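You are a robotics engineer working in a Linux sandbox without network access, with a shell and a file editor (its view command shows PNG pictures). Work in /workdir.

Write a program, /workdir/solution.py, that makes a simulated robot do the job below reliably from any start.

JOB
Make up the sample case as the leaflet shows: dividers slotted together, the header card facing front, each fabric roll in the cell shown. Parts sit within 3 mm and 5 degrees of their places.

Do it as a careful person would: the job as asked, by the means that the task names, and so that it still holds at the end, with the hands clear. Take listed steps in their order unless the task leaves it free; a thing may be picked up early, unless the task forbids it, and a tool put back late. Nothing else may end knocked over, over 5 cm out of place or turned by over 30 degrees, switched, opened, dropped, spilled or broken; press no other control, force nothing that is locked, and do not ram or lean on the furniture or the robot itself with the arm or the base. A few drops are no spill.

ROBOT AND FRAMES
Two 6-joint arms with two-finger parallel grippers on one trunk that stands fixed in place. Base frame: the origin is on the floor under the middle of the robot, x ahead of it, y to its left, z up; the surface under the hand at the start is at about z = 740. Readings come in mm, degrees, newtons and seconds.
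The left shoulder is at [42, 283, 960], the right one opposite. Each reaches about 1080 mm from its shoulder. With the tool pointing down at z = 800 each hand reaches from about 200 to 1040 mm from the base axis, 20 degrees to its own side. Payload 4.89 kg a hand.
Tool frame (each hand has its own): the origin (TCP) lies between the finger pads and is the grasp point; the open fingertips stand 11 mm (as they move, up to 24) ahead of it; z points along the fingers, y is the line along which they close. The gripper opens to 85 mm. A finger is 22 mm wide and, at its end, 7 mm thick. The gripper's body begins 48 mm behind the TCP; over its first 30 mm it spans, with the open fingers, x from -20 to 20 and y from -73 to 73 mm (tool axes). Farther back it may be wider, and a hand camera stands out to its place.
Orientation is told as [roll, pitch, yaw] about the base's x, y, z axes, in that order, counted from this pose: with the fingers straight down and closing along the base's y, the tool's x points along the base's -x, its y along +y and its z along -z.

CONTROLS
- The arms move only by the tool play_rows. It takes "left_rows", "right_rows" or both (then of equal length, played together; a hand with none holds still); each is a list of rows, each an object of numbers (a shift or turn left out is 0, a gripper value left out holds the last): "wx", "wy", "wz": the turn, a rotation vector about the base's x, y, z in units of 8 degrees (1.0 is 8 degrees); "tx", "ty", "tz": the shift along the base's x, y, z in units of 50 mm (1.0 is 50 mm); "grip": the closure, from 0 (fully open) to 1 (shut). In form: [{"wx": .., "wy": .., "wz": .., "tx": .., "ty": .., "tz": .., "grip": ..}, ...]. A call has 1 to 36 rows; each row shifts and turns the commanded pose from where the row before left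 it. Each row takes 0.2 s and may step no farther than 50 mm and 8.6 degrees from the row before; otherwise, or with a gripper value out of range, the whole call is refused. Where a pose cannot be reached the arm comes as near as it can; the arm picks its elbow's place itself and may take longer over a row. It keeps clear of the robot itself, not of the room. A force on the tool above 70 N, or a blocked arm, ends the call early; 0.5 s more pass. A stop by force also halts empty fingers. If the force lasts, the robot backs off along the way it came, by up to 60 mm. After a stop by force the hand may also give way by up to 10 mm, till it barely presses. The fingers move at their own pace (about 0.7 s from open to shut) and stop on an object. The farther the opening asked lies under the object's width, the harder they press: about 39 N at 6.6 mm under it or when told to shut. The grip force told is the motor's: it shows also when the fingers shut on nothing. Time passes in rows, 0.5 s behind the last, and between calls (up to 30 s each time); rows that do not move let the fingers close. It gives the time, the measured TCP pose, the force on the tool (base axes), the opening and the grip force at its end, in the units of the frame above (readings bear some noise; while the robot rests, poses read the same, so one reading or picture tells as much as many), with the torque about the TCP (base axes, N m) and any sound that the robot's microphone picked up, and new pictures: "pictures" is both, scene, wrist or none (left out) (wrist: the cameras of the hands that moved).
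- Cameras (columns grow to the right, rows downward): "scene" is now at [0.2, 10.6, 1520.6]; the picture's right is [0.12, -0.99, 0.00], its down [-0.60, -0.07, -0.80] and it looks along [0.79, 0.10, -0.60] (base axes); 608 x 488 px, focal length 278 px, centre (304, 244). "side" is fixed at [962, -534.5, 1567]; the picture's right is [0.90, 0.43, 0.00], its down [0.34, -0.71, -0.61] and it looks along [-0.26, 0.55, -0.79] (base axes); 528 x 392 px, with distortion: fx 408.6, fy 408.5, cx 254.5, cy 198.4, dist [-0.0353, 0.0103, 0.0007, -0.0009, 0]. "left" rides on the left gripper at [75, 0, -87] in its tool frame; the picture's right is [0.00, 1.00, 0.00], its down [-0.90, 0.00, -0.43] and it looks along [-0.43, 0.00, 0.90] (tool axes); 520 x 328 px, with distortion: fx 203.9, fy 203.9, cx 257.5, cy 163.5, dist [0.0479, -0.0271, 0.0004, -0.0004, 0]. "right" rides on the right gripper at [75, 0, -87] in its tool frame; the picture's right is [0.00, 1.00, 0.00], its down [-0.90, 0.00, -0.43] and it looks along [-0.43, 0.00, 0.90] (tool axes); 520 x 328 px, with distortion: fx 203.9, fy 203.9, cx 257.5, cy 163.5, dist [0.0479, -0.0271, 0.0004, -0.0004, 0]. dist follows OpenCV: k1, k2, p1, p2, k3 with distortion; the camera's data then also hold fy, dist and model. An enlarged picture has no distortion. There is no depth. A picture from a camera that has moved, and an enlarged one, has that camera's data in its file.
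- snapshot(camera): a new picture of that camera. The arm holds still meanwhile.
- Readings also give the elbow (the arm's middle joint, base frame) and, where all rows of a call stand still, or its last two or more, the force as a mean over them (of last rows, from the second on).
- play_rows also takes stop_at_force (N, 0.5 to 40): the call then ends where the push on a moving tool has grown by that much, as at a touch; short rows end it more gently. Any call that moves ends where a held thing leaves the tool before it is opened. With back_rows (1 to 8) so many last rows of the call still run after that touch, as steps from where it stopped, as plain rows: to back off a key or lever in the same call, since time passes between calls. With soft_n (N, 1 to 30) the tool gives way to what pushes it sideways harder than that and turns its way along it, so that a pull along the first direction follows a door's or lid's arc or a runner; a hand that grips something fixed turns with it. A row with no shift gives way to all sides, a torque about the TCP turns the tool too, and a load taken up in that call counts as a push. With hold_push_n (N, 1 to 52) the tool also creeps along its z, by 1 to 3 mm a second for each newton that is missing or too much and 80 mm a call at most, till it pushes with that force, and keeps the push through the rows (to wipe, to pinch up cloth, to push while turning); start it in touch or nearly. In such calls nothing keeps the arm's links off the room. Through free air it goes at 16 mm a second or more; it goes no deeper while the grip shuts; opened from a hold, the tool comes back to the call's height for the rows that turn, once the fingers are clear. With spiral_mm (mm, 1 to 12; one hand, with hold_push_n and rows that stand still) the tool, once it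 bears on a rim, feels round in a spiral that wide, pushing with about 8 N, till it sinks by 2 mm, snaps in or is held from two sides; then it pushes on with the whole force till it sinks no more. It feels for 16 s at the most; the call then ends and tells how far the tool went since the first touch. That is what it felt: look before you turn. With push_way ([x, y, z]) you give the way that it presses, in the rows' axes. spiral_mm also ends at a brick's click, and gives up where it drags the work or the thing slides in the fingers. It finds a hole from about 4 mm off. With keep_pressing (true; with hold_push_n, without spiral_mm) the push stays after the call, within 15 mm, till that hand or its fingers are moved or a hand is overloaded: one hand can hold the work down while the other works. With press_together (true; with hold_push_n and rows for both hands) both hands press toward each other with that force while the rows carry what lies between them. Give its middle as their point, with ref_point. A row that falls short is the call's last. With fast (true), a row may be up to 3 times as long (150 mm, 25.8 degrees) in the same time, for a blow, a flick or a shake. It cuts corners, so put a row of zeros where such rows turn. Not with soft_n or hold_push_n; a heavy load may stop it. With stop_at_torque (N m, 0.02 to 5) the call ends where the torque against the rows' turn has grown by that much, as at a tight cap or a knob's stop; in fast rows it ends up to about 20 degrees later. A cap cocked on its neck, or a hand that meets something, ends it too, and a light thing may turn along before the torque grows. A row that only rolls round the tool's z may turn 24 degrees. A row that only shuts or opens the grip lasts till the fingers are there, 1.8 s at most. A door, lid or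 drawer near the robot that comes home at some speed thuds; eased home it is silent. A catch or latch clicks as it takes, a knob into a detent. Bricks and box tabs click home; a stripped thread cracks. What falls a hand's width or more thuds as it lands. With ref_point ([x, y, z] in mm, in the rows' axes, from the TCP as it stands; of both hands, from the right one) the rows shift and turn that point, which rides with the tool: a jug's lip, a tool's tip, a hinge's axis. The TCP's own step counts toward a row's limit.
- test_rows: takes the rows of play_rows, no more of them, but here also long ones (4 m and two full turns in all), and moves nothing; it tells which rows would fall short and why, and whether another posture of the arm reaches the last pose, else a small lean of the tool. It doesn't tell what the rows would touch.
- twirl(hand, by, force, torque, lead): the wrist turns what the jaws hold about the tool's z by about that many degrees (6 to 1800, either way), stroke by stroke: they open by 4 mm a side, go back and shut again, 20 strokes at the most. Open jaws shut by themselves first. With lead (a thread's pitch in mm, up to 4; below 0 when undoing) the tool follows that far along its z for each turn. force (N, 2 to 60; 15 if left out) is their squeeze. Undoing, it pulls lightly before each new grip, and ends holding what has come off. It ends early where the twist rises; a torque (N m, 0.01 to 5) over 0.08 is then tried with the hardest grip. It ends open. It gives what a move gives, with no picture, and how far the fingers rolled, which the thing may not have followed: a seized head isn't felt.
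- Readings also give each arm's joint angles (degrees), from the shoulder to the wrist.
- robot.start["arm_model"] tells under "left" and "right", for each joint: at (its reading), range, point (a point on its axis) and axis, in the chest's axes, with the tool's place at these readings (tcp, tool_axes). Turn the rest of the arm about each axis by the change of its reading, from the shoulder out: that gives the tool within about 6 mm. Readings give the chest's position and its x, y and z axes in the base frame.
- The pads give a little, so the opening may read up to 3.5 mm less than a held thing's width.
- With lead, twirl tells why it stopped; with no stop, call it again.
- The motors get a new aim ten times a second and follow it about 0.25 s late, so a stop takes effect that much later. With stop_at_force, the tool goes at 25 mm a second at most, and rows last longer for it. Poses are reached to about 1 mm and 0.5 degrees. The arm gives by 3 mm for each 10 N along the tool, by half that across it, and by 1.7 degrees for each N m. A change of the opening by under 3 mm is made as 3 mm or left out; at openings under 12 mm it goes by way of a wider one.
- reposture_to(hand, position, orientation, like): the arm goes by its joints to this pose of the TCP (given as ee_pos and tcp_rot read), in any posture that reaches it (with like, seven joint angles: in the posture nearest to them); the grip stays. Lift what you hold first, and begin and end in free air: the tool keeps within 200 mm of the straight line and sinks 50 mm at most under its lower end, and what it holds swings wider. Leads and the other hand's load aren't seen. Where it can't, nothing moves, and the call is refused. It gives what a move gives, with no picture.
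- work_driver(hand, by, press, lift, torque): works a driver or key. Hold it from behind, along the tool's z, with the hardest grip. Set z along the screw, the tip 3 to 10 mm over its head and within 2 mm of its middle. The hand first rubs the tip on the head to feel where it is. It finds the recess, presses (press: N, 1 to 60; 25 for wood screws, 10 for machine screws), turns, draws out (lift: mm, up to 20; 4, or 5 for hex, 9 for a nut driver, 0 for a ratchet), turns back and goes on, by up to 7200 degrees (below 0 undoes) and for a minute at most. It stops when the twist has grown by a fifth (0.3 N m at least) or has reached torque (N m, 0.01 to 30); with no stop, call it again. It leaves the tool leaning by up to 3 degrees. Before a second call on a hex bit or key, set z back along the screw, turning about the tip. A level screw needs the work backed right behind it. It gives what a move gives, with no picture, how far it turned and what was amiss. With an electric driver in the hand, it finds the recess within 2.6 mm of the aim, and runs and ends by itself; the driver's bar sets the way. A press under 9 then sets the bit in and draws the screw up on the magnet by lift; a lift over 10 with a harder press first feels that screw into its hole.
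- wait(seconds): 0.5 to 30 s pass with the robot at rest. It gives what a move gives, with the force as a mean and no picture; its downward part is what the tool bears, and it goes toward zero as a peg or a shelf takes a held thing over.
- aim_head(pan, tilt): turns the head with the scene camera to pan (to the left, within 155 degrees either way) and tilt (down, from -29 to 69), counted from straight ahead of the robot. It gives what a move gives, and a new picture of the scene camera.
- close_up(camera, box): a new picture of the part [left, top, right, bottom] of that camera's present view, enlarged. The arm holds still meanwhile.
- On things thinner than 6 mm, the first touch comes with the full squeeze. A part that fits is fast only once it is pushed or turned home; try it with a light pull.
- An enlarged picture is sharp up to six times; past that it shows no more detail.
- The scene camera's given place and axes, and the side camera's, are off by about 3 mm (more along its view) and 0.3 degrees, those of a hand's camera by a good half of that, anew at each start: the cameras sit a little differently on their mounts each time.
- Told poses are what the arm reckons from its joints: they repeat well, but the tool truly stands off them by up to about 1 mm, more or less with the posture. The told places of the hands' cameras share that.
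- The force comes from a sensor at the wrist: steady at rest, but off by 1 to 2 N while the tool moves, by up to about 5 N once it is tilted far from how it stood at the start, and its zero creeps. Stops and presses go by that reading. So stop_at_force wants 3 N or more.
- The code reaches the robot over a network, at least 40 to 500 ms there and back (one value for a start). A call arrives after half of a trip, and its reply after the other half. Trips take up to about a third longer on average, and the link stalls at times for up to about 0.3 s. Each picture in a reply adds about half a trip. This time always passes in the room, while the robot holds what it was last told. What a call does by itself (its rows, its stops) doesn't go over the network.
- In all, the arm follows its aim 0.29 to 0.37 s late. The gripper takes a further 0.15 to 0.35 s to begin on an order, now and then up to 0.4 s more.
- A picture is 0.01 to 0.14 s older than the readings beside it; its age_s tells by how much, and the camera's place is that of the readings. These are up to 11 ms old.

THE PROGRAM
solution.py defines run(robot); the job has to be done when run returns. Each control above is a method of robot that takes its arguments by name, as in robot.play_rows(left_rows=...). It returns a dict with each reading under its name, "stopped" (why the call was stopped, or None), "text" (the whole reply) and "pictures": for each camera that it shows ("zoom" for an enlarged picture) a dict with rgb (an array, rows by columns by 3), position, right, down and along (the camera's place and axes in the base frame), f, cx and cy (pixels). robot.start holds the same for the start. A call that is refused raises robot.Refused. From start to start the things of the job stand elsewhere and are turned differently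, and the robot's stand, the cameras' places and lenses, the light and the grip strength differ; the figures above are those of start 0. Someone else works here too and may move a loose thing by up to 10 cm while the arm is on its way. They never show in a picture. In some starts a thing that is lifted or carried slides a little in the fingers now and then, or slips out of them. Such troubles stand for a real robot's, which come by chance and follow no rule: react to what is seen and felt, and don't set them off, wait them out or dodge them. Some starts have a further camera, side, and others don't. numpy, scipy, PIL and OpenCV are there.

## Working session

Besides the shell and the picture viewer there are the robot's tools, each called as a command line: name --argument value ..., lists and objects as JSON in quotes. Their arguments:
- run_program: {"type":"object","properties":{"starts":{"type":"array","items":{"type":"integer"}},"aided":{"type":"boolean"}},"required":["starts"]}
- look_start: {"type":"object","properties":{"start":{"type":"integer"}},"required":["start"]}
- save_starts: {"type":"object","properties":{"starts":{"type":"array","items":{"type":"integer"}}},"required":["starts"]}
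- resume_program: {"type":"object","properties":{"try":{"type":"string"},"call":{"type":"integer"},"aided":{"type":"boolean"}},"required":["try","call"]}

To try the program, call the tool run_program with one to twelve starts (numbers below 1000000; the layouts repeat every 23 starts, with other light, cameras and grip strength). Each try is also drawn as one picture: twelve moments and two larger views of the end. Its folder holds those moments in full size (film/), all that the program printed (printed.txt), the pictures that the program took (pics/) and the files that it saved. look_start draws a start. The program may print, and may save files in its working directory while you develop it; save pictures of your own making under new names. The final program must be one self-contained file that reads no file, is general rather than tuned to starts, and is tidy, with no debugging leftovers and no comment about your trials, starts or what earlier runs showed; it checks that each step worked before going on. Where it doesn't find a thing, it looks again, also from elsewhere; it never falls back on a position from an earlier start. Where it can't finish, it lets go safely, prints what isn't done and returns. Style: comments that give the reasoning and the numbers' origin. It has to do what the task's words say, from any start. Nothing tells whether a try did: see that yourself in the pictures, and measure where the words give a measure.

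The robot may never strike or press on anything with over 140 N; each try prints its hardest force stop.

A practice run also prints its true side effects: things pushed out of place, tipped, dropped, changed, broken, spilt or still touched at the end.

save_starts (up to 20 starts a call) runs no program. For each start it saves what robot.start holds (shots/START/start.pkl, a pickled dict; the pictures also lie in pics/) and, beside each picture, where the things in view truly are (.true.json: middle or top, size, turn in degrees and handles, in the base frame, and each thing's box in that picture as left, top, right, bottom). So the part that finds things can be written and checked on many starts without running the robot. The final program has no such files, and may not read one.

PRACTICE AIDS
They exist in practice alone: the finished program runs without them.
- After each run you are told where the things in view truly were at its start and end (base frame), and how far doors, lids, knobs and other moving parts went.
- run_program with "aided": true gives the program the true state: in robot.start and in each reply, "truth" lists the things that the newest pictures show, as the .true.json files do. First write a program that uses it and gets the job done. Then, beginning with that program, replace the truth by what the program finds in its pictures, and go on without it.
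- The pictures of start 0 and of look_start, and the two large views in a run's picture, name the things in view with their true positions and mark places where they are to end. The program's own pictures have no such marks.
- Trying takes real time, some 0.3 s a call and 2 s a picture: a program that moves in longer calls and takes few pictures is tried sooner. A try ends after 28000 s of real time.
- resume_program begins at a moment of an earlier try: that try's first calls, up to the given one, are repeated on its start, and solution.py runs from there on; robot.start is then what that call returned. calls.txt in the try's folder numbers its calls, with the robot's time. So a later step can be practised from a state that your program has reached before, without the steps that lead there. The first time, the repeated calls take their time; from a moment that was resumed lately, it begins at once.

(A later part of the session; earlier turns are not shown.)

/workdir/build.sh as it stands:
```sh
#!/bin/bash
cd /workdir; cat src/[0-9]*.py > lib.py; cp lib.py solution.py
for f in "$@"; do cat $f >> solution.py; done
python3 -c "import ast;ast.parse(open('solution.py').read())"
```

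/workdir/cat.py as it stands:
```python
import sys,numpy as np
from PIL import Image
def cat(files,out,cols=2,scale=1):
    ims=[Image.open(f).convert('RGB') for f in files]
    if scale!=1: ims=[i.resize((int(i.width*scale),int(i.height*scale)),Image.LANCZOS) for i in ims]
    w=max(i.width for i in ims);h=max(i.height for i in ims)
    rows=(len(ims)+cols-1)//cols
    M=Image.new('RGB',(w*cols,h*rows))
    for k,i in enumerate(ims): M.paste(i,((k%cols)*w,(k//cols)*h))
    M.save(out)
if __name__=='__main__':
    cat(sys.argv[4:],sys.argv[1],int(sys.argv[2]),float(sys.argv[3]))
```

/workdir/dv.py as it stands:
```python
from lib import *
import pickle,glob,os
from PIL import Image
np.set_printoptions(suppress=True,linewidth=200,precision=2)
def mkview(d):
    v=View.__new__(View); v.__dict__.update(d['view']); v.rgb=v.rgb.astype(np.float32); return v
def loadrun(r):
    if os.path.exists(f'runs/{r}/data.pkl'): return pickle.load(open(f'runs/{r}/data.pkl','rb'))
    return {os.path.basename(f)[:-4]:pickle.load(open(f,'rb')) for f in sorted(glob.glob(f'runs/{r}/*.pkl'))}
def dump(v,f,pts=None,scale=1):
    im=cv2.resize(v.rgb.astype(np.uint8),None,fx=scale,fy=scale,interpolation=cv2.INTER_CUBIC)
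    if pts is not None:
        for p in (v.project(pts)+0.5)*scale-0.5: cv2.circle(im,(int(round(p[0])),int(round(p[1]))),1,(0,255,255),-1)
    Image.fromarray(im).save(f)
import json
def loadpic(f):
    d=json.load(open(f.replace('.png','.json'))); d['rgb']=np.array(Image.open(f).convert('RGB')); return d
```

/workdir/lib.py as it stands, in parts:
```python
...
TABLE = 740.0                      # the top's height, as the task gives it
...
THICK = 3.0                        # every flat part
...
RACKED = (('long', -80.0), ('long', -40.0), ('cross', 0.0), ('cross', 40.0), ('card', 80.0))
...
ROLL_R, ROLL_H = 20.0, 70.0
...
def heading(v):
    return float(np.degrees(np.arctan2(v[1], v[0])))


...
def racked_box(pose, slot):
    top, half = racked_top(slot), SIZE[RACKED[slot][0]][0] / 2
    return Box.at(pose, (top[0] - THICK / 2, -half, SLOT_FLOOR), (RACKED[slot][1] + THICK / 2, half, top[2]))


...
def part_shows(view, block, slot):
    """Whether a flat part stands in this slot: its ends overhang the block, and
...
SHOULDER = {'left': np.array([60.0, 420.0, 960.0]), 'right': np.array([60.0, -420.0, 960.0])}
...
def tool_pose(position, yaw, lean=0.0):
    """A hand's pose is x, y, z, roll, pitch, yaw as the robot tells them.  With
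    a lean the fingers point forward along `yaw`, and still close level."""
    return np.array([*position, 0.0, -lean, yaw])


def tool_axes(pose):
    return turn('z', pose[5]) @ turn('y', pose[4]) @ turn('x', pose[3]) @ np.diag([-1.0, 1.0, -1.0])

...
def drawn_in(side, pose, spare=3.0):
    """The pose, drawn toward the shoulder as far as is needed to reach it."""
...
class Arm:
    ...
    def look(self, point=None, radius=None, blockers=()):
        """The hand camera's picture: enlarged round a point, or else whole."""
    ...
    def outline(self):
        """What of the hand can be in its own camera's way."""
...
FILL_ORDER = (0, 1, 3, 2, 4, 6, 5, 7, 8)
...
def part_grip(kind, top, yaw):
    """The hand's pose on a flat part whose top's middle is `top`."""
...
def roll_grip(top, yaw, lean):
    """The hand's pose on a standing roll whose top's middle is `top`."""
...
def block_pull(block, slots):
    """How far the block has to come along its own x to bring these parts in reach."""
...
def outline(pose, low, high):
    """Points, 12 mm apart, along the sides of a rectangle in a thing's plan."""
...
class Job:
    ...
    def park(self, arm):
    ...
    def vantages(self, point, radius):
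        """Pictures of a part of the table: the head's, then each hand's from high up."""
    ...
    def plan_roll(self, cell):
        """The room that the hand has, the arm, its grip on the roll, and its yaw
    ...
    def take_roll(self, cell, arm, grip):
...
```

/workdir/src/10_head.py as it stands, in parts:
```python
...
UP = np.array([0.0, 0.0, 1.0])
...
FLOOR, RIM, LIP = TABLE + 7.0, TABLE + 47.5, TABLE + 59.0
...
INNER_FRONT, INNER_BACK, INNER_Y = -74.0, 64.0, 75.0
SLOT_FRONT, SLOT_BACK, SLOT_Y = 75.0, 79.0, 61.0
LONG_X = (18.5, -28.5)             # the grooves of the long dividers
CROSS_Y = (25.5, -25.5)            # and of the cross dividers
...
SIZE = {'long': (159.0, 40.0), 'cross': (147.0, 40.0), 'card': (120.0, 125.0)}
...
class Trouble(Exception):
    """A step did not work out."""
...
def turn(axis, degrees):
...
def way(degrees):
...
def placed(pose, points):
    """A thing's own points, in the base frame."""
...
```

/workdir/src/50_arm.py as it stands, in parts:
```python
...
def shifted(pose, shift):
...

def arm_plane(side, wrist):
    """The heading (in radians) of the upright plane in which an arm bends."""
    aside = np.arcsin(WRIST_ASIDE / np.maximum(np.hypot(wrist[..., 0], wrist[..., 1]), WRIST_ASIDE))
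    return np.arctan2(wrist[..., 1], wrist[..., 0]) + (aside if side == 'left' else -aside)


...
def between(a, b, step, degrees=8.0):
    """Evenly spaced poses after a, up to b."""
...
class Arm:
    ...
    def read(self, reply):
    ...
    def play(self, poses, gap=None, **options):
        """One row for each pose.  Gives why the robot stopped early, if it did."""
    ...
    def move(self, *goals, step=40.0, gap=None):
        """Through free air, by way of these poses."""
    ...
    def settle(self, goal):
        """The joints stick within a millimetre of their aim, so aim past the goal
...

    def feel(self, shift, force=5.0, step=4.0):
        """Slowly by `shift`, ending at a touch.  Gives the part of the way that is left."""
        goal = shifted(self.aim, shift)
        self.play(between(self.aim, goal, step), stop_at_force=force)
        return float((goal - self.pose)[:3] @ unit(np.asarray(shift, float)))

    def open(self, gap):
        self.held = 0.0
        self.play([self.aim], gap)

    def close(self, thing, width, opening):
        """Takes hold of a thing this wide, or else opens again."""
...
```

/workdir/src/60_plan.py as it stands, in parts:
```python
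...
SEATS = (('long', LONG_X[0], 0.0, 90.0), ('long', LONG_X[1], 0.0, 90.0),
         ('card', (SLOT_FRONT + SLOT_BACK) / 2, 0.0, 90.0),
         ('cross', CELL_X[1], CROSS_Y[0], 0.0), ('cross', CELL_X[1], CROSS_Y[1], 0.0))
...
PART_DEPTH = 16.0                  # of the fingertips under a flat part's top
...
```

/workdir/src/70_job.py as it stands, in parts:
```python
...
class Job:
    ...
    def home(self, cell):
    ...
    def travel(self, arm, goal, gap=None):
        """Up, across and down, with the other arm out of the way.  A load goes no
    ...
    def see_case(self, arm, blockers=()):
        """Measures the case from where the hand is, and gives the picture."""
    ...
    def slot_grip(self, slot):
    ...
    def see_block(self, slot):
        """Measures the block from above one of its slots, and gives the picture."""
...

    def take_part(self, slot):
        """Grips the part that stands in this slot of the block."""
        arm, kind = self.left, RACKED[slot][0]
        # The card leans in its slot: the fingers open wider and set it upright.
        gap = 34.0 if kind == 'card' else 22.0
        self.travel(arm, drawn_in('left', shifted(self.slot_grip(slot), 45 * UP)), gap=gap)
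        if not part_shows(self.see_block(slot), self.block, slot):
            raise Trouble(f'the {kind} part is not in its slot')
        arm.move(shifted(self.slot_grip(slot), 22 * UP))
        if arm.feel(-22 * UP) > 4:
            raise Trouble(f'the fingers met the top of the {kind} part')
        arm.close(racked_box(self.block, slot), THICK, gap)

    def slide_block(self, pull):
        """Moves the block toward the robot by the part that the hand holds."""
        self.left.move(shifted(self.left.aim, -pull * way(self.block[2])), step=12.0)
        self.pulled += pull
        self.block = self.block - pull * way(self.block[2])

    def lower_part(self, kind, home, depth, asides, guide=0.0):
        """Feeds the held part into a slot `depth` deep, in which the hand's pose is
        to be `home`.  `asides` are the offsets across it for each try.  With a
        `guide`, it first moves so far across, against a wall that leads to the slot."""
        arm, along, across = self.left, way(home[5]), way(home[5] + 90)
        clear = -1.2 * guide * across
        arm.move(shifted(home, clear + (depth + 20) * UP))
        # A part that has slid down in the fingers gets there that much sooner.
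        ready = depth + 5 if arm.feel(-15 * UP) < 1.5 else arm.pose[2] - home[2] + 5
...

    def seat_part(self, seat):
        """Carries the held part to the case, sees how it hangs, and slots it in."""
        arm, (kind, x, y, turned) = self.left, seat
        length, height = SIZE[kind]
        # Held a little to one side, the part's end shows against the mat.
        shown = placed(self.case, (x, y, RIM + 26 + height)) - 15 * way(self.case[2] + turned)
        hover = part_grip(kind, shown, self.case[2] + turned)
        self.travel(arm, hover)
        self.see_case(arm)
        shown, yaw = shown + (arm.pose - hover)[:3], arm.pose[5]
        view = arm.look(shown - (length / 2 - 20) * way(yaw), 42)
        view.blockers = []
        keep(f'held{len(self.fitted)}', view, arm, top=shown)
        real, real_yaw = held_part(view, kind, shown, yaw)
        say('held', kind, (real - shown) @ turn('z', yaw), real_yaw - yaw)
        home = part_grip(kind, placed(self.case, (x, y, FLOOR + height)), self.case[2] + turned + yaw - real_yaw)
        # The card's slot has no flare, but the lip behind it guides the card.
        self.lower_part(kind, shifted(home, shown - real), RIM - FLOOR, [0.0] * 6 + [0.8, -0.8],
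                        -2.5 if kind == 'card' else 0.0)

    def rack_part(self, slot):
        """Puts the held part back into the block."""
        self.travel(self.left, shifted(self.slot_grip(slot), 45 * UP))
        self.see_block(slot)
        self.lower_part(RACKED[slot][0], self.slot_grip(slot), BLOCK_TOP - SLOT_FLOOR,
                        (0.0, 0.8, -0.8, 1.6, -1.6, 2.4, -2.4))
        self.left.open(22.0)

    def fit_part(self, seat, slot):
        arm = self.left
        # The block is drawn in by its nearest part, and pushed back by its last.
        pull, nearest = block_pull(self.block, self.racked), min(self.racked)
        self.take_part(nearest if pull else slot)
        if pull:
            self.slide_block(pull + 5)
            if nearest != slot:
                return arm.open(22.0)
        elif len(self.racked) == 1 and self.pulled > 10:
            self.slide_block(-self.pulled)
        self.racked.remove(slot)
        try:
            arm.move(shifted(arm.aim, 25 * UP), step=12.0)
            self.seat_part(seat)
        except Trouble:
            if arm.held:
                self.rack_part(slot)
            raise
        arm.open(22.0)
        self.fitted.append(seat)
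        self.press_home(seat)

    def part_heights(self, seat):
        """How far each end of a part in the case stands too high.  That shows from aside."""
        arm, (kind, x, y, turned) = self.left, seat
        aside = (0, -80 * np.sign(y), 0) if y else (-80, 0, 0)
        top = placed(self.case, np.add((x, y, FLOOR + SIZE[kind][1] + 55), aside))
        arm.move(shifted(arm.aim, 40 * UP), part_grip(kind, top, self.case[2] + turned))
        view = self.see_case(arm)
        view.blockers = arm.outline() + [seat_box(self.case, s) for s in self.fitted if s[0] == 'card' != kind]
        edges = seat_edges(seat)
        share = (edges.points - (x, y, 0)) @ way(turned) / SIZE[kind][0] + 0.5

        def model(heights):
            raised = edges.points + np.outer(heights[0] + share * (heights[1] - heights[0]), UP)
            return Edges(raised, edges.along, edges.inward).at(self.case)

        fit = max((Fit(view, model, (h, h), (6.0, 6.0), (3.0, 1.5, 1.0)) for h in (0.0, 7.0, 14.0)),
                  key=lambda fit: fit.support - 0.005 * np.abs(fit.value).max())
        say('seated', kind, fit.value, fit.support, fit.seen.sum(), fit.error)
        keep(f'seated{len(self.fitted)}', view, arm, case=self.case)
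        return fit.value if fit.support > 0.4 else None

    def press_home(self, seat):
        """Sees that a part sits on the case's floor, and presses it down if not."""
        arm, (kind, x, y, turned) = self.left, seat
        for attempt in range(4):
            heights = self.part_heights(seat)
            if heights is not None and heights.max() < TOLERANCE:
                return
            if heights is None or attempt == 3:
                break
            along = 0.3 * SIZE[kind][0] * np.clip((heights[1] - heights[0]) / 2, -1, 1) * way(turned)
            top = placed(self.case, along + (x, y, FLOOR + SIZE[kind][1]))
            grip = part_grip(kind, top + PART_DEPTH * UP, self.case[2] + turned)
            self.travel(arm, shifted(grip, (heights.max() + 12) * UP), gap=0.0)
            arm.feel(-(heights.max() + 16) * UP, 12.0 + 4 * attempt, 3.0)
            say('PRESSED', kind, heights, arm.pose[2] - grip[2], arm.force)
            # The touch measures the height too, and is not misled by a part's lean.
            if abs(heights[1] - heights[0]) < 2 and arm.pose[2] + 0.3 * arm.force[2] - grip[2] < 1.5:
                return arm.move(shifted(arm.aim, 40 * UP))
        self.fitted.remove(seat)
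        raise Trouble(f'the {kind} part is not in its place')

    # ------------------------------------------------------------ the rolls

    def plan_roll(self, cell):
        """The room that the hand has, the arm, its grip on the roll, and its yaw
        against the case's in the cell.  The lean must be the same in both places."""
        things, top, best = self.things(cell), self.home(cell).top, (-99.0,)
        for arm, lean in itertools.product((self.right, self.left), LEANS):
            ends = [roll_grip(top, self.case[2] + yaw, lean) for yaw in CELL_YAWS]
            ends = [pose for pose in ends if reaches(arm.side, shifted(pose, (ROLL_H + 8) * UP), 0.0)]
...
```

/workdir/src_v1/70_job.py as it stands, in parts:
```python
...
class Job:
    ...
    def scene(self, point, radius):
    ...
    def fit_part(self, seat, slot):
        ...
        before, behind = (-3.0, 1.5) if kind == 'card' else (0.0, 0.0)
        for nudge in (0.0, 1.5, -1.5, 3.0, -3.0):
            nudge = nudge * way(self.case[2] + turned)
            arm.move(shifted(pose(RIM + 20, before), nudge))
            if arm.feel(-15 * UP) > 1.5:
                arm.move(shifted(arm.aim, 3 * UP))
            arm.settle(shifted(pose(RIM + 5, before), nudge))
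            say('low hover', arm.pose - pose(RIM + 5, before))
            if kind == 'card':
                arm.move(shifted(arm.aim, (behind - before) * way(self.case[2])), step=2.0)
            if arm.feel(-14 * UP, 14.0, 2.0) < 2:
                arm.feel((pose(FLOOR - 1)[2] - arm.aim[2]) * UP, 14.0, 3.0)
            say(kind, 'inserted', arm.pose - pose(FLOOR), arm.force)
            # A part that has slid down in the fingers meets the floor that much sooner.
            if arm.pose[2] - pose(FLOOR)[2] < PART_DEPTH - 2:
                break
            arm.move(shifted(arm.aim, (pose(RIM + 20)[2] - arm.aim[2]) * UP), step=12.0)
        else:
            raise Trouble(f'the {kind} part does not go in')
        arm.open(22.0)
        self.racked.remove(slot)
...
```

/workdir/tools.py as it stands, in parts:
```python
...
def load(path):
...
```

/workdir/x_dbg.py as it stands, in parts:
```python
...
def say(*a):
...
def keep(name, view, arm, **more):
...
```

```bash
cd /workdir && python3 - <<'EOF'
import re
p='src/70_job.py'; s=open(p).read()
a=s.index("    def lower_part(self"); b=s.index("    def seat_part(self")
new='''    def lower_part(self, kind, home, depth, asides):
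        """Feeds the held part into a slot `depth` deep, in which the hand's pose is
        to be `home`.  `asides` are the offsets across the slot for each try."""
        arm, along, across = self.left, way(home[5]), way(home[5] + 90)
        arm.move(shifted(home, (depth + 20) * UP))
        # A part that has slid down in the fingers gets there that much sooner.
        ready = depth + 5 if arm.feel(-15 * UP) < 1.5 else arm.pose[2] - home[2] + 5
        nudge = step = 0.0
        for aside in asides:
            arm.move(np.array([*arm.aim[:2], home[2] + ready, *arm.aim[3:]]), step=12.0)
            arm.settle(shifted(home, nudge * along + aside * across + ready * UP))
            nudge, force, torque = (arm.pose - home)[:3] @ along, arm.force, arm.torque
            say('low hover', (arm.pose - home)[:3] @ turn('z', home[5]), (arm.pose - home)[3:])
            # A groove's flare takes a firm push; the card would only turn in the fingers.
            if arm.feel(-14 * UP, 6.0 if kind == 'card' else 12.0, 2.0) < 2:
                arm.feel((home[2] - 1 - arm.aim[2]) * UP, 14.0, 3.0)
                if arm.pose[2] - home[2] < min(depth - 6, PART_DEPTH - 2):
                    say(kind, 'inserted', (arm.pose - home)[:3] @ turn('z', home[5]), arm.force)
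                    return
            # The torque tells which end is caught.  The steps away from it are
            # smaller than the play in the slot, and are halved on turning back.
            if arm.force[2] - force[2] < 4:
                arm.play([shifted(arm.aim, -1.8 * UP)])
            force, torque = arm.force - force, arm.torque - torque
            caught = 1000 * torque @ np.cross(along, UP) - (SIZE[kind][1] + 8) * force @ along
            say(kind, 'BLOCKED', (arm.pose - home)[:3] @ turn('z', home[5]), force @ turn('z', home[5]), torque @ turn('z', home[5]), caught / max(force[2], 0.1))
            step = -np.sign(caught) * (1.2 if step * caught <= 0 else max(abs(step) / 2, 0.5))
            nudge += step
        arm.move(shifted(arm.aim, (home[2] + depth + 20 - arm.aim[2]) * UP), step=12.0)
        raise Trouble(f'the {kind} part does not go in')

    def lower_card(self, home):
        """The card's slot has no flare and only 1 mm of play at each end, so the
        card goes in by its left corner first.  The lip behind the slot leads that
        corner in, and the slot's end then leads the other."""
        arm, corner = self.left, placed(self.case, (CARD_X, SIZE['card'][0] / 2, FLOOR))

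        def pose(back, left, height, tilt):
            """The hand's, with the corner so far from its place at the slot's mouth."""
            return shifted(pitched(home, corner, tilt), turn('z', self.case[2]) @ (back, left, RIM - FLOOR + height))

        arm.move(pose(-3.0, -3.5, 20.0, 6.0))
        # A card that has slid down in the fingers gets there that much sooner.
        left = arm.feel(-15 * UP)
        slid = 0.0 if left < 1.5 else left + 5
        for margin in (3.5, 5.5, 7.5):
            arm.move(pose(-3.0, -margin, slid + 5, 6.0), step=12.0)
            arm.settle(arm.aim)
            arm.move(pose(2.5, -margin, slid + 5, 6.0), step=2.0)
            rest = [arm.feel(-9 * UP, 4.0, 2.0)]
            if rest[-1] < 2:
                arm.move(pose(1.0, margin - 1.5, slid - 4, 6.0), step=2.0)
                say('card at end', (arm.pose - arm.aim), arm.force, arm.torque)
                rest.append(arm.feel_to(pose(0.0, margin - 1.5, slid - 9, 0.0), 5.0, 2.0))
            if rest[-1] < 2:
                say('card upright', (arm.pose - arm.aim), arm.force, arm.torque)
                arm.feel_to(shifted(home, turn('z', self.case[2]) @ (0.0, margin - 3.0, -1.0)), 14.0, 3.0)
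                if arm.pose[2] - home[2] < PART_DEPTH - 2:
                    say('card inserted', (arm.pose - home)[:3] @ turn('z', home[5]), (arm.pose - home)[3:], arm.force, rest)
                    return
            say('card BLOCKED', rest, (arm.pose - home)[:3] @ turn('z', home[5]), arm.force, arm.torque)
            arm.move(np.array([*arm.aim[:2], pose(0.0, 0.0, slid + 5, 6.0)[2], *arm.aim[3:]]), step=12.0)
        arm.move(shifted(arm.aim, 25 * UP), step=12.0)
        raise Trouble('the card does not go in')

'''
s=s[:a]+new+s[b:]
old=s[s.index("        # The card's slot has no flare, but the lip"):s.index("    def rack_part")]
s=s.replace(old,'''        if kind == 'card':
            return self.lower_card(shifted(home, shown - real))
        self.lower_part(kind, shifted(home, shown - real), RIM - FLOOR, [0.0] * 6 + [0.8, -0.8])

''')
open(p,'w').write(s)

p='src/50_arm.py'; s=open(p).read()
old=s[s.index("    def feel(self"):s.index("    def open(self")]
s=s.replace(old,'''    def feel_to(self, goal, force=5.0, step=4.0):
        """Slowly to `goal`, ending at a touch.  Gives how far above it the tool then is."""
        self.play(between(self.aim, goal, step), stop_at_force=force)
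        return float(self.pose[2] - goal[2])

    def feel(self, shift, force=5.0, step=4.0):
        return self.feel_to(shifted(self.aim, shift), force, step)

''')
s=s.replace('''def arm_plane(side''','''def pitched(pose, point, degrees):
    """The pose, turned about the level line through `point` along which the fingers close."""
    spin = turn('z', pose[5]) @ turn('y', degrees) @ turn('z', -pose[5])
    return np.append(point + spin @ (pose[:3] - point), pose[3:] + (0.0, degrees, 0.0))


def arm_plane(side''')
open(p,'w').write(s)

p='src/10_head.py'; s=open(p).read()
s=s.replace("SLOT_FRONT, SLOT_BACK, SLOT_Y = 75.0, 79.0, 61.0\n","SLOT_FRONT, CARD_X, SLOT_BACK, SLOT_Y = 75.0, 77.0, 79.0, 61.0\n")
open(p,'w').write(s)
p='src/60_plan.py'; s=open(p).read()
s=s.replace("('card', (SLOT_FRONT + SLOT_BACK) / 2, 0.0, 90.0)","('card', CARD_X, 0.0, 90.0)")
open(p,'w').write(s)
EOF
cat > x_card.py <<'EOF'

_step = Job.step
def _s(self):
    if len(self.fitted) >= 3: return True
    return _step(self)
Job.step = _s
EOF
./build.sh x_dbg.py x_card.py
```

```text
(no output)
```

run_program --starts '[60,64,68,69]'

```text
start 60: the program ran to its end; ended at 146 s after 88 calls; force stops 0; side effects: none; picture: runs/014_start60/film.png
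truly, at the start (base frame, mm): sample case middle [874.0, 62.0, 769.0], turned -108.0 degrees; long divider middle [808.0, 276.0, 768.0], turned -97.0 degrees; cross divider middle [887.0, 266.0, 768.0], turned -97.0 degrees; long divider middle [848.0, 271.0, 768.0], turned -97.0 degrees; cross divider middle [927.0, 260.0, 768.0], turned -97.0 degrees; header card middle [964.0, 256.0, 810.0], turned -97.0 degrees; fabric roll middle [859.0, -169.0, 775.0], turned -128.0 degrees; fabric roll middle [826.0, -314.0, 775.0], turned 25.0 degrees; fabric roll middle [722.0, -16.0, 775.0], turned -125.0 degrees; fabric roll middle [974.0, -87.0, 775.0], turned -95.0 degrees; fabric roll middle [672.0, -144.0, 775.0], turned -76.0 degrees; fabric roll middle [950.0, -190.0, 775.0], turned -123.0 degrees; fabric roll middle [773.0, -175.0, 775.0], turned -90.0 degrees; fabric roll middle [748.0, -267.0, 775.0], turned -79.0 degrees; fabric roll middle [790.0, -90.0, 775.0], turned -106.0 degrees
truly, at the end (base frame, mm): sample case middle [847.0, 55.0, 769.0], turned -84.0 degrees; long divider middle [866.0, 57.0, 767.0], turned -84.0 degrees; cross divider middle [862.0, 269.0, 768.0], turned -98.0 degrees; long divider middle [819.0, 51.0, 767.0], turned -84.0 degrees; cross divider middle [902.0, 263.0, 768.0], turned -98.0 degrees; header card middle [924.0, 63.0, 809.0], turned -84.0 degrees; fabric roll middle [859.0, -169.0, 775.0], turned -128.0 degrees; fabric roll middle [826.0, -314.0, 775.0], turned 25.0 degrees; fabric roll middle [722.0, -16.0, 775.0], turned -125.0 degrees; fabric roll middle [974.0, -87.0, 775.0], turned -95.0 degrees; fabric roll middle [672.0, -144.0, 775.0], turned -76.0 degrees; fabric roll middle [950.0, -190.0, 775.0],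 turned -123.0 degrees; fabric roll middle [773.0, -175.0, 775.0], turned -90.0 degrees; fabric roll middle [748.0, -267.0, 775.0], turned -79.0 degrees; fabric roll middle [790.0, -90.0, 775.0], turned -106.0 degrees
done

start 64: the program ran to its end; ended at 182 s after 95 calls; force stops 0; side effects: none; picture: runs/014_start64/film.png
truly, at the start (base frame, mm): sample case middle [843.0, 126.0, 769.0], turned 93.0 degrees; long divider middle [795.0, 342.0, 768.0], turned -97.0 degrees; cross divider middle [875.0, 332.0, 768.0], turned -97.0 degrees; long divider middle [835.0, 337.0, 768.0], turned -97.0 degrees; cross divider middle [914.0, 328.0, 768.0], turned -97.0 degrees; header card middle [951.0, 323.0, 810.0], turned -97.0 degrees; fabric roll middle [796.0, -132.0, 775.0], turned 13.0 degrees; fabric roll middle [892.0, -210.0, 775.0], turned -67.0 degrees; fabric roll middle [636.0, 85.0, 775.0], turned -119.0 degrees; fabric roll middle [912.0, -41.0, 775.0], turned -132.0 degrees; fabric roll middle [634.0, -56.0, 775.0], turned -107.0 degrees; fabric roll middle [889.0, -132.0, 775.0], turned -127.0 degrees; fabric roll middle [705.0, -88.0, 775.0], turned -90.0 degrees; fabric roll middle [803.0, -219.0, 775.0], turned -123.0 degrees; fabric roll middle [832.0, -26.0, 775.0], turned -87.0 degrees
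truly, at the end (base frame, mm): sample case middle [779.0, 109.0, 769.0], turned -74.0 degrees; long divider middle [796.0, 115.0, 767.0], turned -74.0 degrees; cross divider middle [861.0, 334.0, 768.0], turned -97.0 degrees; long divider middle [752.0, 101.0, 767.0], turned -74.0 degrees; cross divider middle [901.0, 329.0, 768.0], turned -97.0 degrees; header card middle [853.0, 130.0, 809.0], turned -74.0 degrees; fabric roll middle [796.0, -132.0, 775.0], turned 13.0 degrees; fabric roll middle [892.0, -210.0, 775.0], turned -67.0 degrees; fabric roll middle [636.0, 85.0, 775.0], turned -119.0 degrees; fabric roll middle [912.0, -41.0, 775.0], turned -132.0 degrees; fabric roll middle [634.0, -56.0, 775.0], turned -107.0 degrees; fabric roll middle [889.0, -132.0, 775.0], turned -127.0 degrees; fabric roll middle [705.0, -88.0, 775.0], turned -90.0 degrees; fabric roll middle [803.0, -219.0, 775.0], turned -123.0 degrees; fabric roll middle [832.0, -26.0, 775.0], turned -87.0 degrees
done

start 68: the program ran to its end; ended at 152 s after 94 calls; force stops 0; side effects: none; picture: runs/014_start68/film.png
truly, at the start (base frame, mm): sample case middle [801.0, 43.0, 769.0], turned -12.0 degrees; long divider middle [680.0, 269.0, 768.0], turned -88.0 degrees; cross divider middle [760.0, 272.0, 768.0], turned -88.0 degrees; long divider middle [720.0, 271.0, 768.0], turned -88.0 degrees; cross divider middle [800.0, 273.0, 768.0], turned -88.0 degrees; header card middle [837.0, 275.0, 810.0], turned -88.0 degrees; fabric roll middle [845.0, -181.0, 775.0], turned -103.0 degrees; fabric roll middle [943.0, -266.0, 775.0], turned -76.0 degrees; fabric roll middle [706.0, -99.0, 775.0], turned -103.0 degrees; fabric roll middle [913.0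, -112.0, 775.0], turned -85.0 degrees; fabric roll middle [733.0, -242.0, 775.0], turned -155.0 degrees; fabric roll middle [908.0, -184.0, 775.0], turned -83.0 degrees; fabric roll middle [775.0, -130.0, 775.0], turned -70.0 degrees; fabric roll middle [854.0, -256.0, 775.0], turned -92.0 degrees; fabric roll middle [842.0, -96.0, 775.0], turned -7.0 degrees; slotted block middle [760.0, 272.0, 750.0], turned -88.0 degrees
truly, at the end (base frame, mm): sample case middle [801.0, 55.0, 769.0], turned -71.0 degrees; long divider middle [818.0, 61.0, 767.0], turned -71.0 degrees; cross divider middle [760.0, 272.0, 768.0], turned -88.0 degrees; long divider middle [774.0, 46.0, 767.0], turned -71.0 degrees; cross divider middle [800.0, 273.0, 768.0], turned -88.0 degrees; header card middle [874.0, 80.0, 809.0], turned -71.0 degrees; fabric roll middle [845.0, -181.0, 775.0], turned -103.0 degrees; fabric roll middle [943.0, -266.0, 775.0], turned -76.0 degrees; fabric roll middle [706.0, -99.0, 775.0], turned -103.0 degrees; fabric roll middle [913.0, -112.0, 775.0], turned -85.0 degrees; fabric roll middle [733.0, -242.0, 775.0], turned -155.0 degrees; fabric roll middle [908.0, -184.0, 775.0], turned -83.0 degrees; fabric roll middle [775.0, -130.0, 775.0], turned -70.0 degrees; fabric roll middle [854.0, -256.0, 775.0], turned -92.0 degrees; fabric roll middle [842.0, -96.0, 775.0], turned -7.0 degrees
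done

start 69: the program ran to its end; ended at 144 s after 85 calls; force stops 0; side effects: none; picture: runs/014_start69/film.png
truly, at the start (base frame, mm): sample case middle [789.0, -10.0, 769.0], turned -101.0 degrees; long divider middle [647.0, 182.0, 768.0], turned -57.0 degrees; cross divider middle [714.0, 226.0, 768.0], turned -57.0 degrees; long divider middle [680.0, 204.0, 768.0], turned -57.0 degrees; cross divider middle [747.0, 248.0, 768.0], turned -57.0 degrees; header card middle [778.0, 269.0, 810.0], turned -57.0 degrees; fabric roll middle [735.0, -219.0, 775.0], turned -89.0 degrees; fabric roll middle [891.0, -292.0, 775.0], turned -79.0 degrees; fabric roll middle [646.0, -127.0, 775.0], turned -95.0 degrees; fabric roll middle [831.0, -163.0, 775.0], turned -94.0 degrees; fabric roll middle [611.0, -289.0, 775.0], turned -86.0 degrees; fabric roll middle [931.0, -217.0, 775.0], turned -113.0 degrees; fabric roll middle [619.0, -230.0, 775.0], turned -87.0 degrees; fabric roll middle [683.0, -308.0, 775.0], turned 111.0 degrees; fabric roll middle [721.0, -163.0, 775.0], turned -92.0 degrees; slotted block middle [714.0, 226.0, 750.0], turned -57.0 degrees
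truly, at the end (base frame, mm): sample case middle [789.0, -9.0, 769.0], turned -100.0 degrees; long divider middle [807.0, -13.0, 767.0], turned -101.0 degrees; cross divider middle [714.0, 226.0, 768.0], turned -57.0 degrees; long divider middle [761.0, -4.0, 767.0], turned -100.0 degrees; cross divider middle [747.0, 248.0, 768.0], turned -57.0 degrees; header card middle [865.0, -22.0, 809.0], turned -101.0 degrees; fabric roll middle [735.0, -219.0, 775.0], turned -89.0 degrees; fabric roll middle [891.0, -292.0, 775.0], turned -79.0 degrees; fabric roll middle [646.0, -127.0, 775.0], turned -95.0 degrees; fabric roll middle [831.0, -163.0, 775.0], turned -94.0 degrees; fabric roll middle [611.0, -289.0, 775.0], turned -86.0 degrees; fabric roll middle [931.0, -217.0, 775.0], turned -113.0 degrees; fabric roll middle [619.0, -230.0, 775.0], turned -87.0 degrees; fabric roll middle [683.0, -308.0, 775.0], turned 111.0 degrees; fabric roll middle [721.0, -163.0, 775.0], turned -92.0 degrees
done
PRESSED card [0.52 2.69] 2.98 [-0.4 -0.9 12.2]
```

```bash
cd /workdir && for s in 60 64 68 69; do echo == $s; grep -E "card|see_case" runs/014_start$s/log.txt | tail -9; done
```

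```text
== 60
see_case [846.77  54.9    5.5    0.25] [-0.18  0.28  0.04] support 0.99 285
see_case [847.26  54.89   5.44  -0.1 ] [ 0.49 -0.01 -0.06] support 1.0 358
see_case [846.31  55.57   5.64  -0.08] [-0.95  0.68  0.2 ] support 0.97 286
held card [-0.1  -0.42  0.  ] -0.03
card at end [-0.12 -1.   -0.56 -0.1   0.4  -0.26] [ 0.4 -3.   0.9] [-0.02 -0.08  0.01]
card upright [-0.2  -0.43 -0.79 -0.1   0.2  -0.16] [ 0.  -0.6  0.5] [ 0.07 -0.14  0.05]
card inserted [ 0.6   0.34 -0.09] [-0.2   0.1  -0.16] [ 1.5 -1.1  4. ] [-0.7609558172792958, -0.794267651076666]
see_case [846.4   56.13   5.75  -0.18] [0.09 0.56 0.12] support 0.99 247
seated card [1.45 1.88] 1.0 39 [0.15 0.25]
== 64
see_case [778.1  108.82  15.55   0.27] [-0.25  0.02  0.07] support 0.98 283
see_case [778.45 108.72  15.49   0.07] [ 0.34 -0.1  -0.06] support 1.0 357
see_case [777.63 109.52  15.57  -0.06] [-0.81  0.81  0.08] support 0.95 287
held card [0.5  0.08 0.  ] -0.16
card at end [ 0.33 -0.88 -0.34  0.    0.3   0.07] [ 1.8 -1.3  0.7] [-0.09  0.14 -0.08]
card upright [-0.29 -0.16 -0.31 -0.2   0.2  -0.13] [ 1.2 -0.2 -0.3] [-0.04  0.12 -0.05]
card inserted [ 0.05  0.33 -0.71] [-0.3   0.   -0.23] [1.2 0.  2.9] [-0.9443526538545939, -0.31459730644041883]
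see_case [777.87 109.76  15.59  -0.09] [0.23 0.24 0.03] support 0.99 251
seated card [0.33 0.69] 1.0 41 [0.15 0.23]
== 68
see_case [801.55  53.59  18.5    0.32] [-0.05  0.06  0.08] support 0.99 284
see_case [801.46  54.09  18.39   0.09] [-0.09  0.5  -0.1 ] support 0.97 353
see_case [801.45  54.32  18.45  -0.24] [-0.01  0.22  0.06] support 0.96 271
held card [-0.5  -0.64  0.  ] -0.1
card at end [-0.42 -0.48  0.44 -0.3   0.4   0.05] [ 1.  -2.3  0.4] [-0.33  0.05 -0.02]
card upright [-0.52  0.28 -0.44 -0.1   0.4  -0.15] [ 0.9 -0.7 -0.4] [-0.21  0.06 -0.01]
card inserted [ 0.63  0.37 -0.14] [-0.3   0.1  -0.15] [ 0.8 -1.   3.4] [-0.56321490509265, -0.4382876343197495]
see_case [801.51  54.87  18.84  -0.07] [0.06 0.55 0.39] support 1.0 249
seated card [0.24 1.5 ] 0.88 42 [0.16 0.24]
== 69
held card [-0.5  -0.22  0.  ] -0.13
card at end [-0.08 -0.52 -0.17  0.    0.3  -0.28] [-1.1 -4.  -0.1] [-0.08  0.11 -0.01]
card upright [-0.24 -0.17  0.35 -0.1   0.2  -0.18] [-0.7 -1.5  1.3] [-0.09 -0.02  0.02]
card inserted [ 0.98 -0.35 -0.35] [-0.1   0.   -0.18] [-0.3 -1.5  2.8] [-1.274535869508668, 0.3505717693410588]
see_case [788.96  -8.53 -10.42   0.05] [0.32 0.09 0.23] support 1.0 254
seated card [0.52 2.69] 1.0 42 [0.15 0.23]
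PRESSED card [0.52 2.69] 2.98 [-0.4 -0.9 12.2]
see_case [789.01  -8.34 -10.44   0.03] [ 0.05  0.19 -0.02] support 1.0 244
seated card [0.78 1.29] 0.96 52 [0.13 0.15]
```

```bash
cd /workdir && grep -h DROP runs/*/log.txt | cut -c1-260; python3 - <<'EOF'
p='/workdir/src/70_job.py'; s=open(p).read()
old=s[s.index("    def take_part(self"):s.index("    def slide_block")]
s=s.replace(old,'''    def take_part(self, slot):
        """Grips the part that stands in this slot of the block, and gives whether there is one."""
        arm, kind = self.left, RACKED[slot][0]
        # The card leans in its slot: the fingers open wider and set it upright.
        gap = 34.0 if kind == 'card' else 22.0
        self.travel(arm, drawn_in('left', shifted(self.slot_grip(slot), 45 * UP)), gap=gap)
        if not part_shows(self.see_block(slot), self.block, slot):
            return False
        arm.move(shifted(self.slot_grip(slot), 22 * UP))
        if arm.feel(-22 * UP) > 4:
            raise Trouble(f'the fingers met the top of the {kind} part')
        arm.close(racked_box(self.block, slot), THICK, gap)
        return True

''')
old=s[s.index("    def fit_part(self"):s.index("        view = self.see_case(arm)\n        view.blockers = arm.outline() + [seat_box")]
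s=s.replace(old,'''    def fit_part(self, seat, slot):
        arm = self.left
        # The block is drawn in by its nearest part, and pushed back by its last.
        pull, nearest = block_pull(self.block, self.racked), min(self.racked)
        if not self.take_part(nearest if pull else slot):
            # It has slipped from the fingers before, perhaps into its place.
            self.racked.remove(slot)
            return self.press_home(seat)
        if pull:
            self.slide_block(pull + 5)
            if nearest != slot:
                return arm.open(22.0)
        elif len(self.racked) == 1 and self.pulled > 10:
            self.slide_block(-self.pulled)
        self.racked.remove(slot)
        try:
            arm.move(shifted(arm.aim, 25 * UP), step=12.0)
            self.seat_part(seat)
        except Trouble:
            if arm.held:
                self.rack_part(slot)
            raise
        arm.open(22.0)
        self.press_home(seat)

    def part_heights(self, seat):
        """How far each end of a part in the case stands too high.  That shows from aside."""
        arm, (kind, x, y, turned) = self.left, seat
        aside = (0, -80 * np.sign(y), 0) if y else (-80, 0, 0)
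        top = placed(self.case, np.add((x, y, FLOOR + SIZE[kind][1] + 55), aside))
        self.travel(arm, part_grip(kind, top, self.case[2] + turned))
''')
old=s[s.index("    def press_home(self"):s.index("    # ------------------------------------------------------------ the rolls")]
new=old.replace("        for attempt in range(4):\n","        self.fitted.append(seat)\n        for attempt in range(4):\n")
s=s.replace(old,new)
open(p,'w').write(s)
EOF
./build.sh x_dbg.py
```

```text
DROP right [ 822.8 -265.4  970.6    0.1  -28.    13.5] t: 231.9
DROP right [ 747.6 -197.5  971.2   -0.5  -27.9   41.5] t: 448.0
DROP right [1029.5 -217.5  955.9   -0.1  -27.7   12.3] t: 254.0
DROP left [907.4 196.  820.6   0.1   0.1  88. ] from [872.3 197.1 795.4] 2.7 stopped in row 3 (left hand): the held thing left the tool; the commanded pose is now the measured one None
DROP right [ 700.7 -159.1  903.1    0.1  -28.    25.9] from [ 666.8 -252.5  814.4] 3.0 stopped in row 5 (right hand): the held thing left the tool; the commanded pose is now the measured one None
DROP left [805.9 139.6 814.4   0.2   0.2  92.5] from [710.2 372.1 794.8] 16.0 stopped in row 5 (left hand): the held thing left the tool; the commanded pose is now the measured one None
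```

```bash
cd /workdir && python3 - <<'EOF'
from dv import *
D=loadrun('013_start66'); print(list(D))
for k in ('pick2','pick8','final'): dump(mkview(D[k]),f'v/{k}.png')
EOF
ls runs/013_start66/pics | head -8; python3 cat.py v/a.png 2 1 v/pick2.png v/pick8.png v/final.png $(ls runs/013_start66/pics/*zoom*.png | head -1)
```

```text
["final'", 'final', 'held0', 'held1', 'held2', 'held3', 'held4', 'pick0', 'pick1', "pick2'", 'pick2', 'pick3', 'pick4', 'pick5', 'pick6', 'pick7', 'pick8', 'rack0', 'rack1', 'rack2', 'rack3', 'rack4', 'rheld0', 'rheld1', "rheld2'", 'rheld2', 'rheld3', 'rheld4', 'rheld5', 'rheld6', 'rheld7', 'rheld8', 'seated1', 'seated2', 'seated3', 'seated4', 'seated5']
000_left.json
000_left.png
000_right.json
000_right.png
000_scene.json
000_scene.png
000_side.json
000_side.png
```

View /workdir/v/a.png

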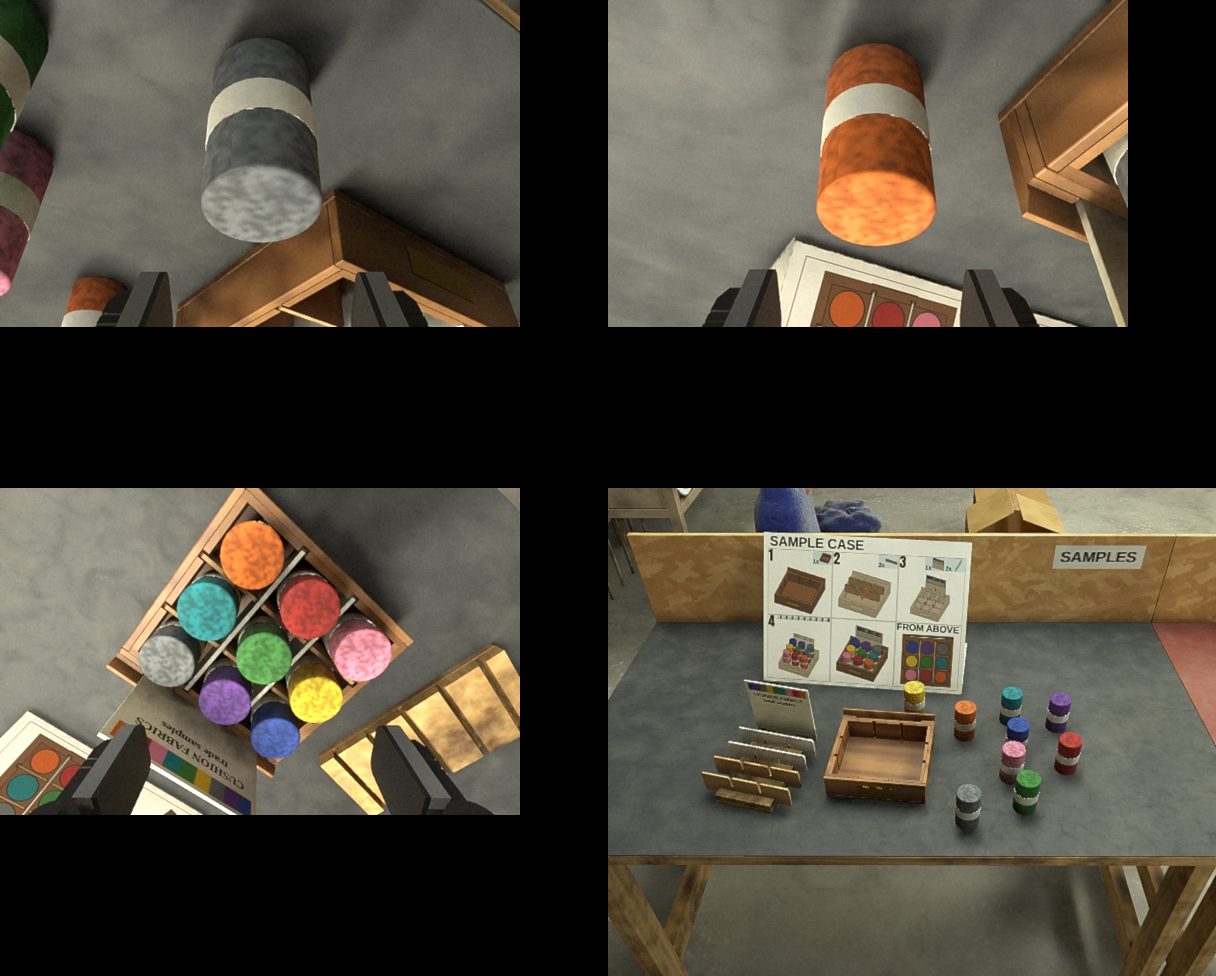

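```bash
cd /workdir && cat > x_drop.py <<'EOF'

import random
_step = Job.step
def truth_rolls(robot):
    r = robot.snapshot(camera='scene')
    return [t for t in r['truth'] if 'roll' in str(t.get('name'))], r['truth']
def _s(self):
    if len(self.filled) < 3 or not self.rolls: return _step(self)
    rnd = random.Random(int(self.case[0] * 100))
    n = 0
    for cell in FILL_ORDER:
        if cell not in self.rolls: continue
        try:
            room, *plan = self.plan_roll(cell)
            if room < 1.5: continue
            arm, grip, turned = plan
            self.take_roll(cell, arm, grip)
            goal = roll_grip(self.home(cell).top + (ROLL_H + 18) * UP, self.case[2] + turned, -grip[4])
            up = arm.aim.copy(); up[2] = goal[2]
            poses = between(arm.aim, up, 40.0) + between(up, goal, 40.0)
            k = rnd.randrange(1, len(poses)) if n % 2 else len(poses) - rnd.choice((1, 2, 3))
            rows = []
            for i, pose in enumerate(poses):
                spin = Rotation.from_matrix(tool_axes(pose) @ tool_axes(arm.aim).T).as_rotvec(degrees=True)
                row = dict(zip(('tx', 'ty', 'tz', 'wx', 'wy', 'wz'), [*(pose - arm.aim)[:3] / 50, *spin / 8]))
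                if i >= k: row['grip'] = 0.3
                rows.append({a: float(b) for a, b in row.items()}); arm.aim = pose
            arm.read(self.robot.play_rows(**{arm.side + '_rows': rows})); arm.held = 0
            self.robot.wait(seconds=2)
            view = next(self.vantages((820, -60, TABLE + ROLL_H), 380))
            rolls, truth = truth_rolls(self.robot)
            keep(f'scene{n}', view, arm, truth=truth, cell=cell, tints=self.tints, case=self.case, filled=list(self.filled), rolls={c: r.middle for c, r in self.rolls.items()}, block=self.block, leaflet=self.leaflet)
            n += 1
        except Trouble as e:
            say('TROUBLE', e)
            if self.right.held or self.left.held: break
    for i, t in enumerate(rolls):
        p = np.array(t['middle'], float)
        if min(np.linalg.norm(p - self.home(c).middle) for c in self.filled) < 6 or p[2] < 700: continue
        arm = self.right if p[1] < 150 else self.left
        self.park(self.left if arm is self.right else self.right)
        outward = heading(p - SHOULDER[arm.side])
        self.travel(arm, drawn_in(arm.side, tool_pose((*(p - 40 * way(outward))[:2], 960.0), outward), 20.0), gap=85.0)
        keep(f'hand{i}', arm.look(p, 80), arm, truth=t, mat=arm.mat, tints=self.tints, case=self.case)
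    say(rolls)
    return True
Job.step = _s
EOF
./build.sh x_dbg.py x_drop.py; python3 - <<'EOF'
import json,glob
f=glob.glob('/workdir/shots/0/pics/*scene.true.json')[0]
d=json.load(open(f)); print(str(d)[:900]); print([t for t in (d if isinstance(d,list) else d.get('things',[])) if 'roll' in str(t)][:1])
EOF
```

```text
{'time_s': 0.0, 'things': [{'name': 'sample case', 'centre': [789.0, -10.0, 769.0], 'size': [172.0, 170.0, 59.0], 'yaw': -101.0, 'tilt': 0, 'foot_top_z': [740.0, 799.0], 'box': [306, 254, 360, 303]}, {'name': 'long divider', 'centre': [647.0, 182.0, 768.0], 'size': [159.0, 3.0, 40.0], 'yaw': -57.0, 'tilt': 0, 'foot_top_z': [748.0, 788.0], 'box': [256, 289, 298, 312]}, {'name': 'cross divider', 'centre': [714.0, 226.0, 768.0], 'size': [147.0, 3.0, 40.0], 'yaw': -57.0, 'tilt': 0, 'foot_top_z': [748.0, 788.0], 'box': [250, 276, 288, 296]}, {'name': 'long divider', 'centre': [680.0, 204.0, 768.0], 'size': [159.0, 3.0, 40.0], 'yaw': -57.0, 'tilt': 0, 'foot_top_z': [748.0, 788.0], 'box': [252, 282, 294, 304]}, {'name': 'cross divider', 'centre': [747.0, 248.0, 768.0], 'size': [147.0, 3.0, 40.0], 'yaw': -57.0, 'tilt': 0, 'foot_top_z': [748.0, 788.0], 'box': [247, 269, 284, 289]}, {'name': 'head
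[{'name': 'fabric roll', 'centre': [735.0, -219.0, 775.0], 'size': [40.0, 40.0, 70.0], 'yaw': -89.0, 'tilt': 0, 'foot_top_z': [740.0, 810.0], 'box': [384, 280, 399, 301]}]
```

```bash
cd /workdir && sed -i "s/t\['middle'\]/t['centre']/" x_drop.py && ./build.sh x_dbg.py x_drop.py
```

```text
(no output)
```

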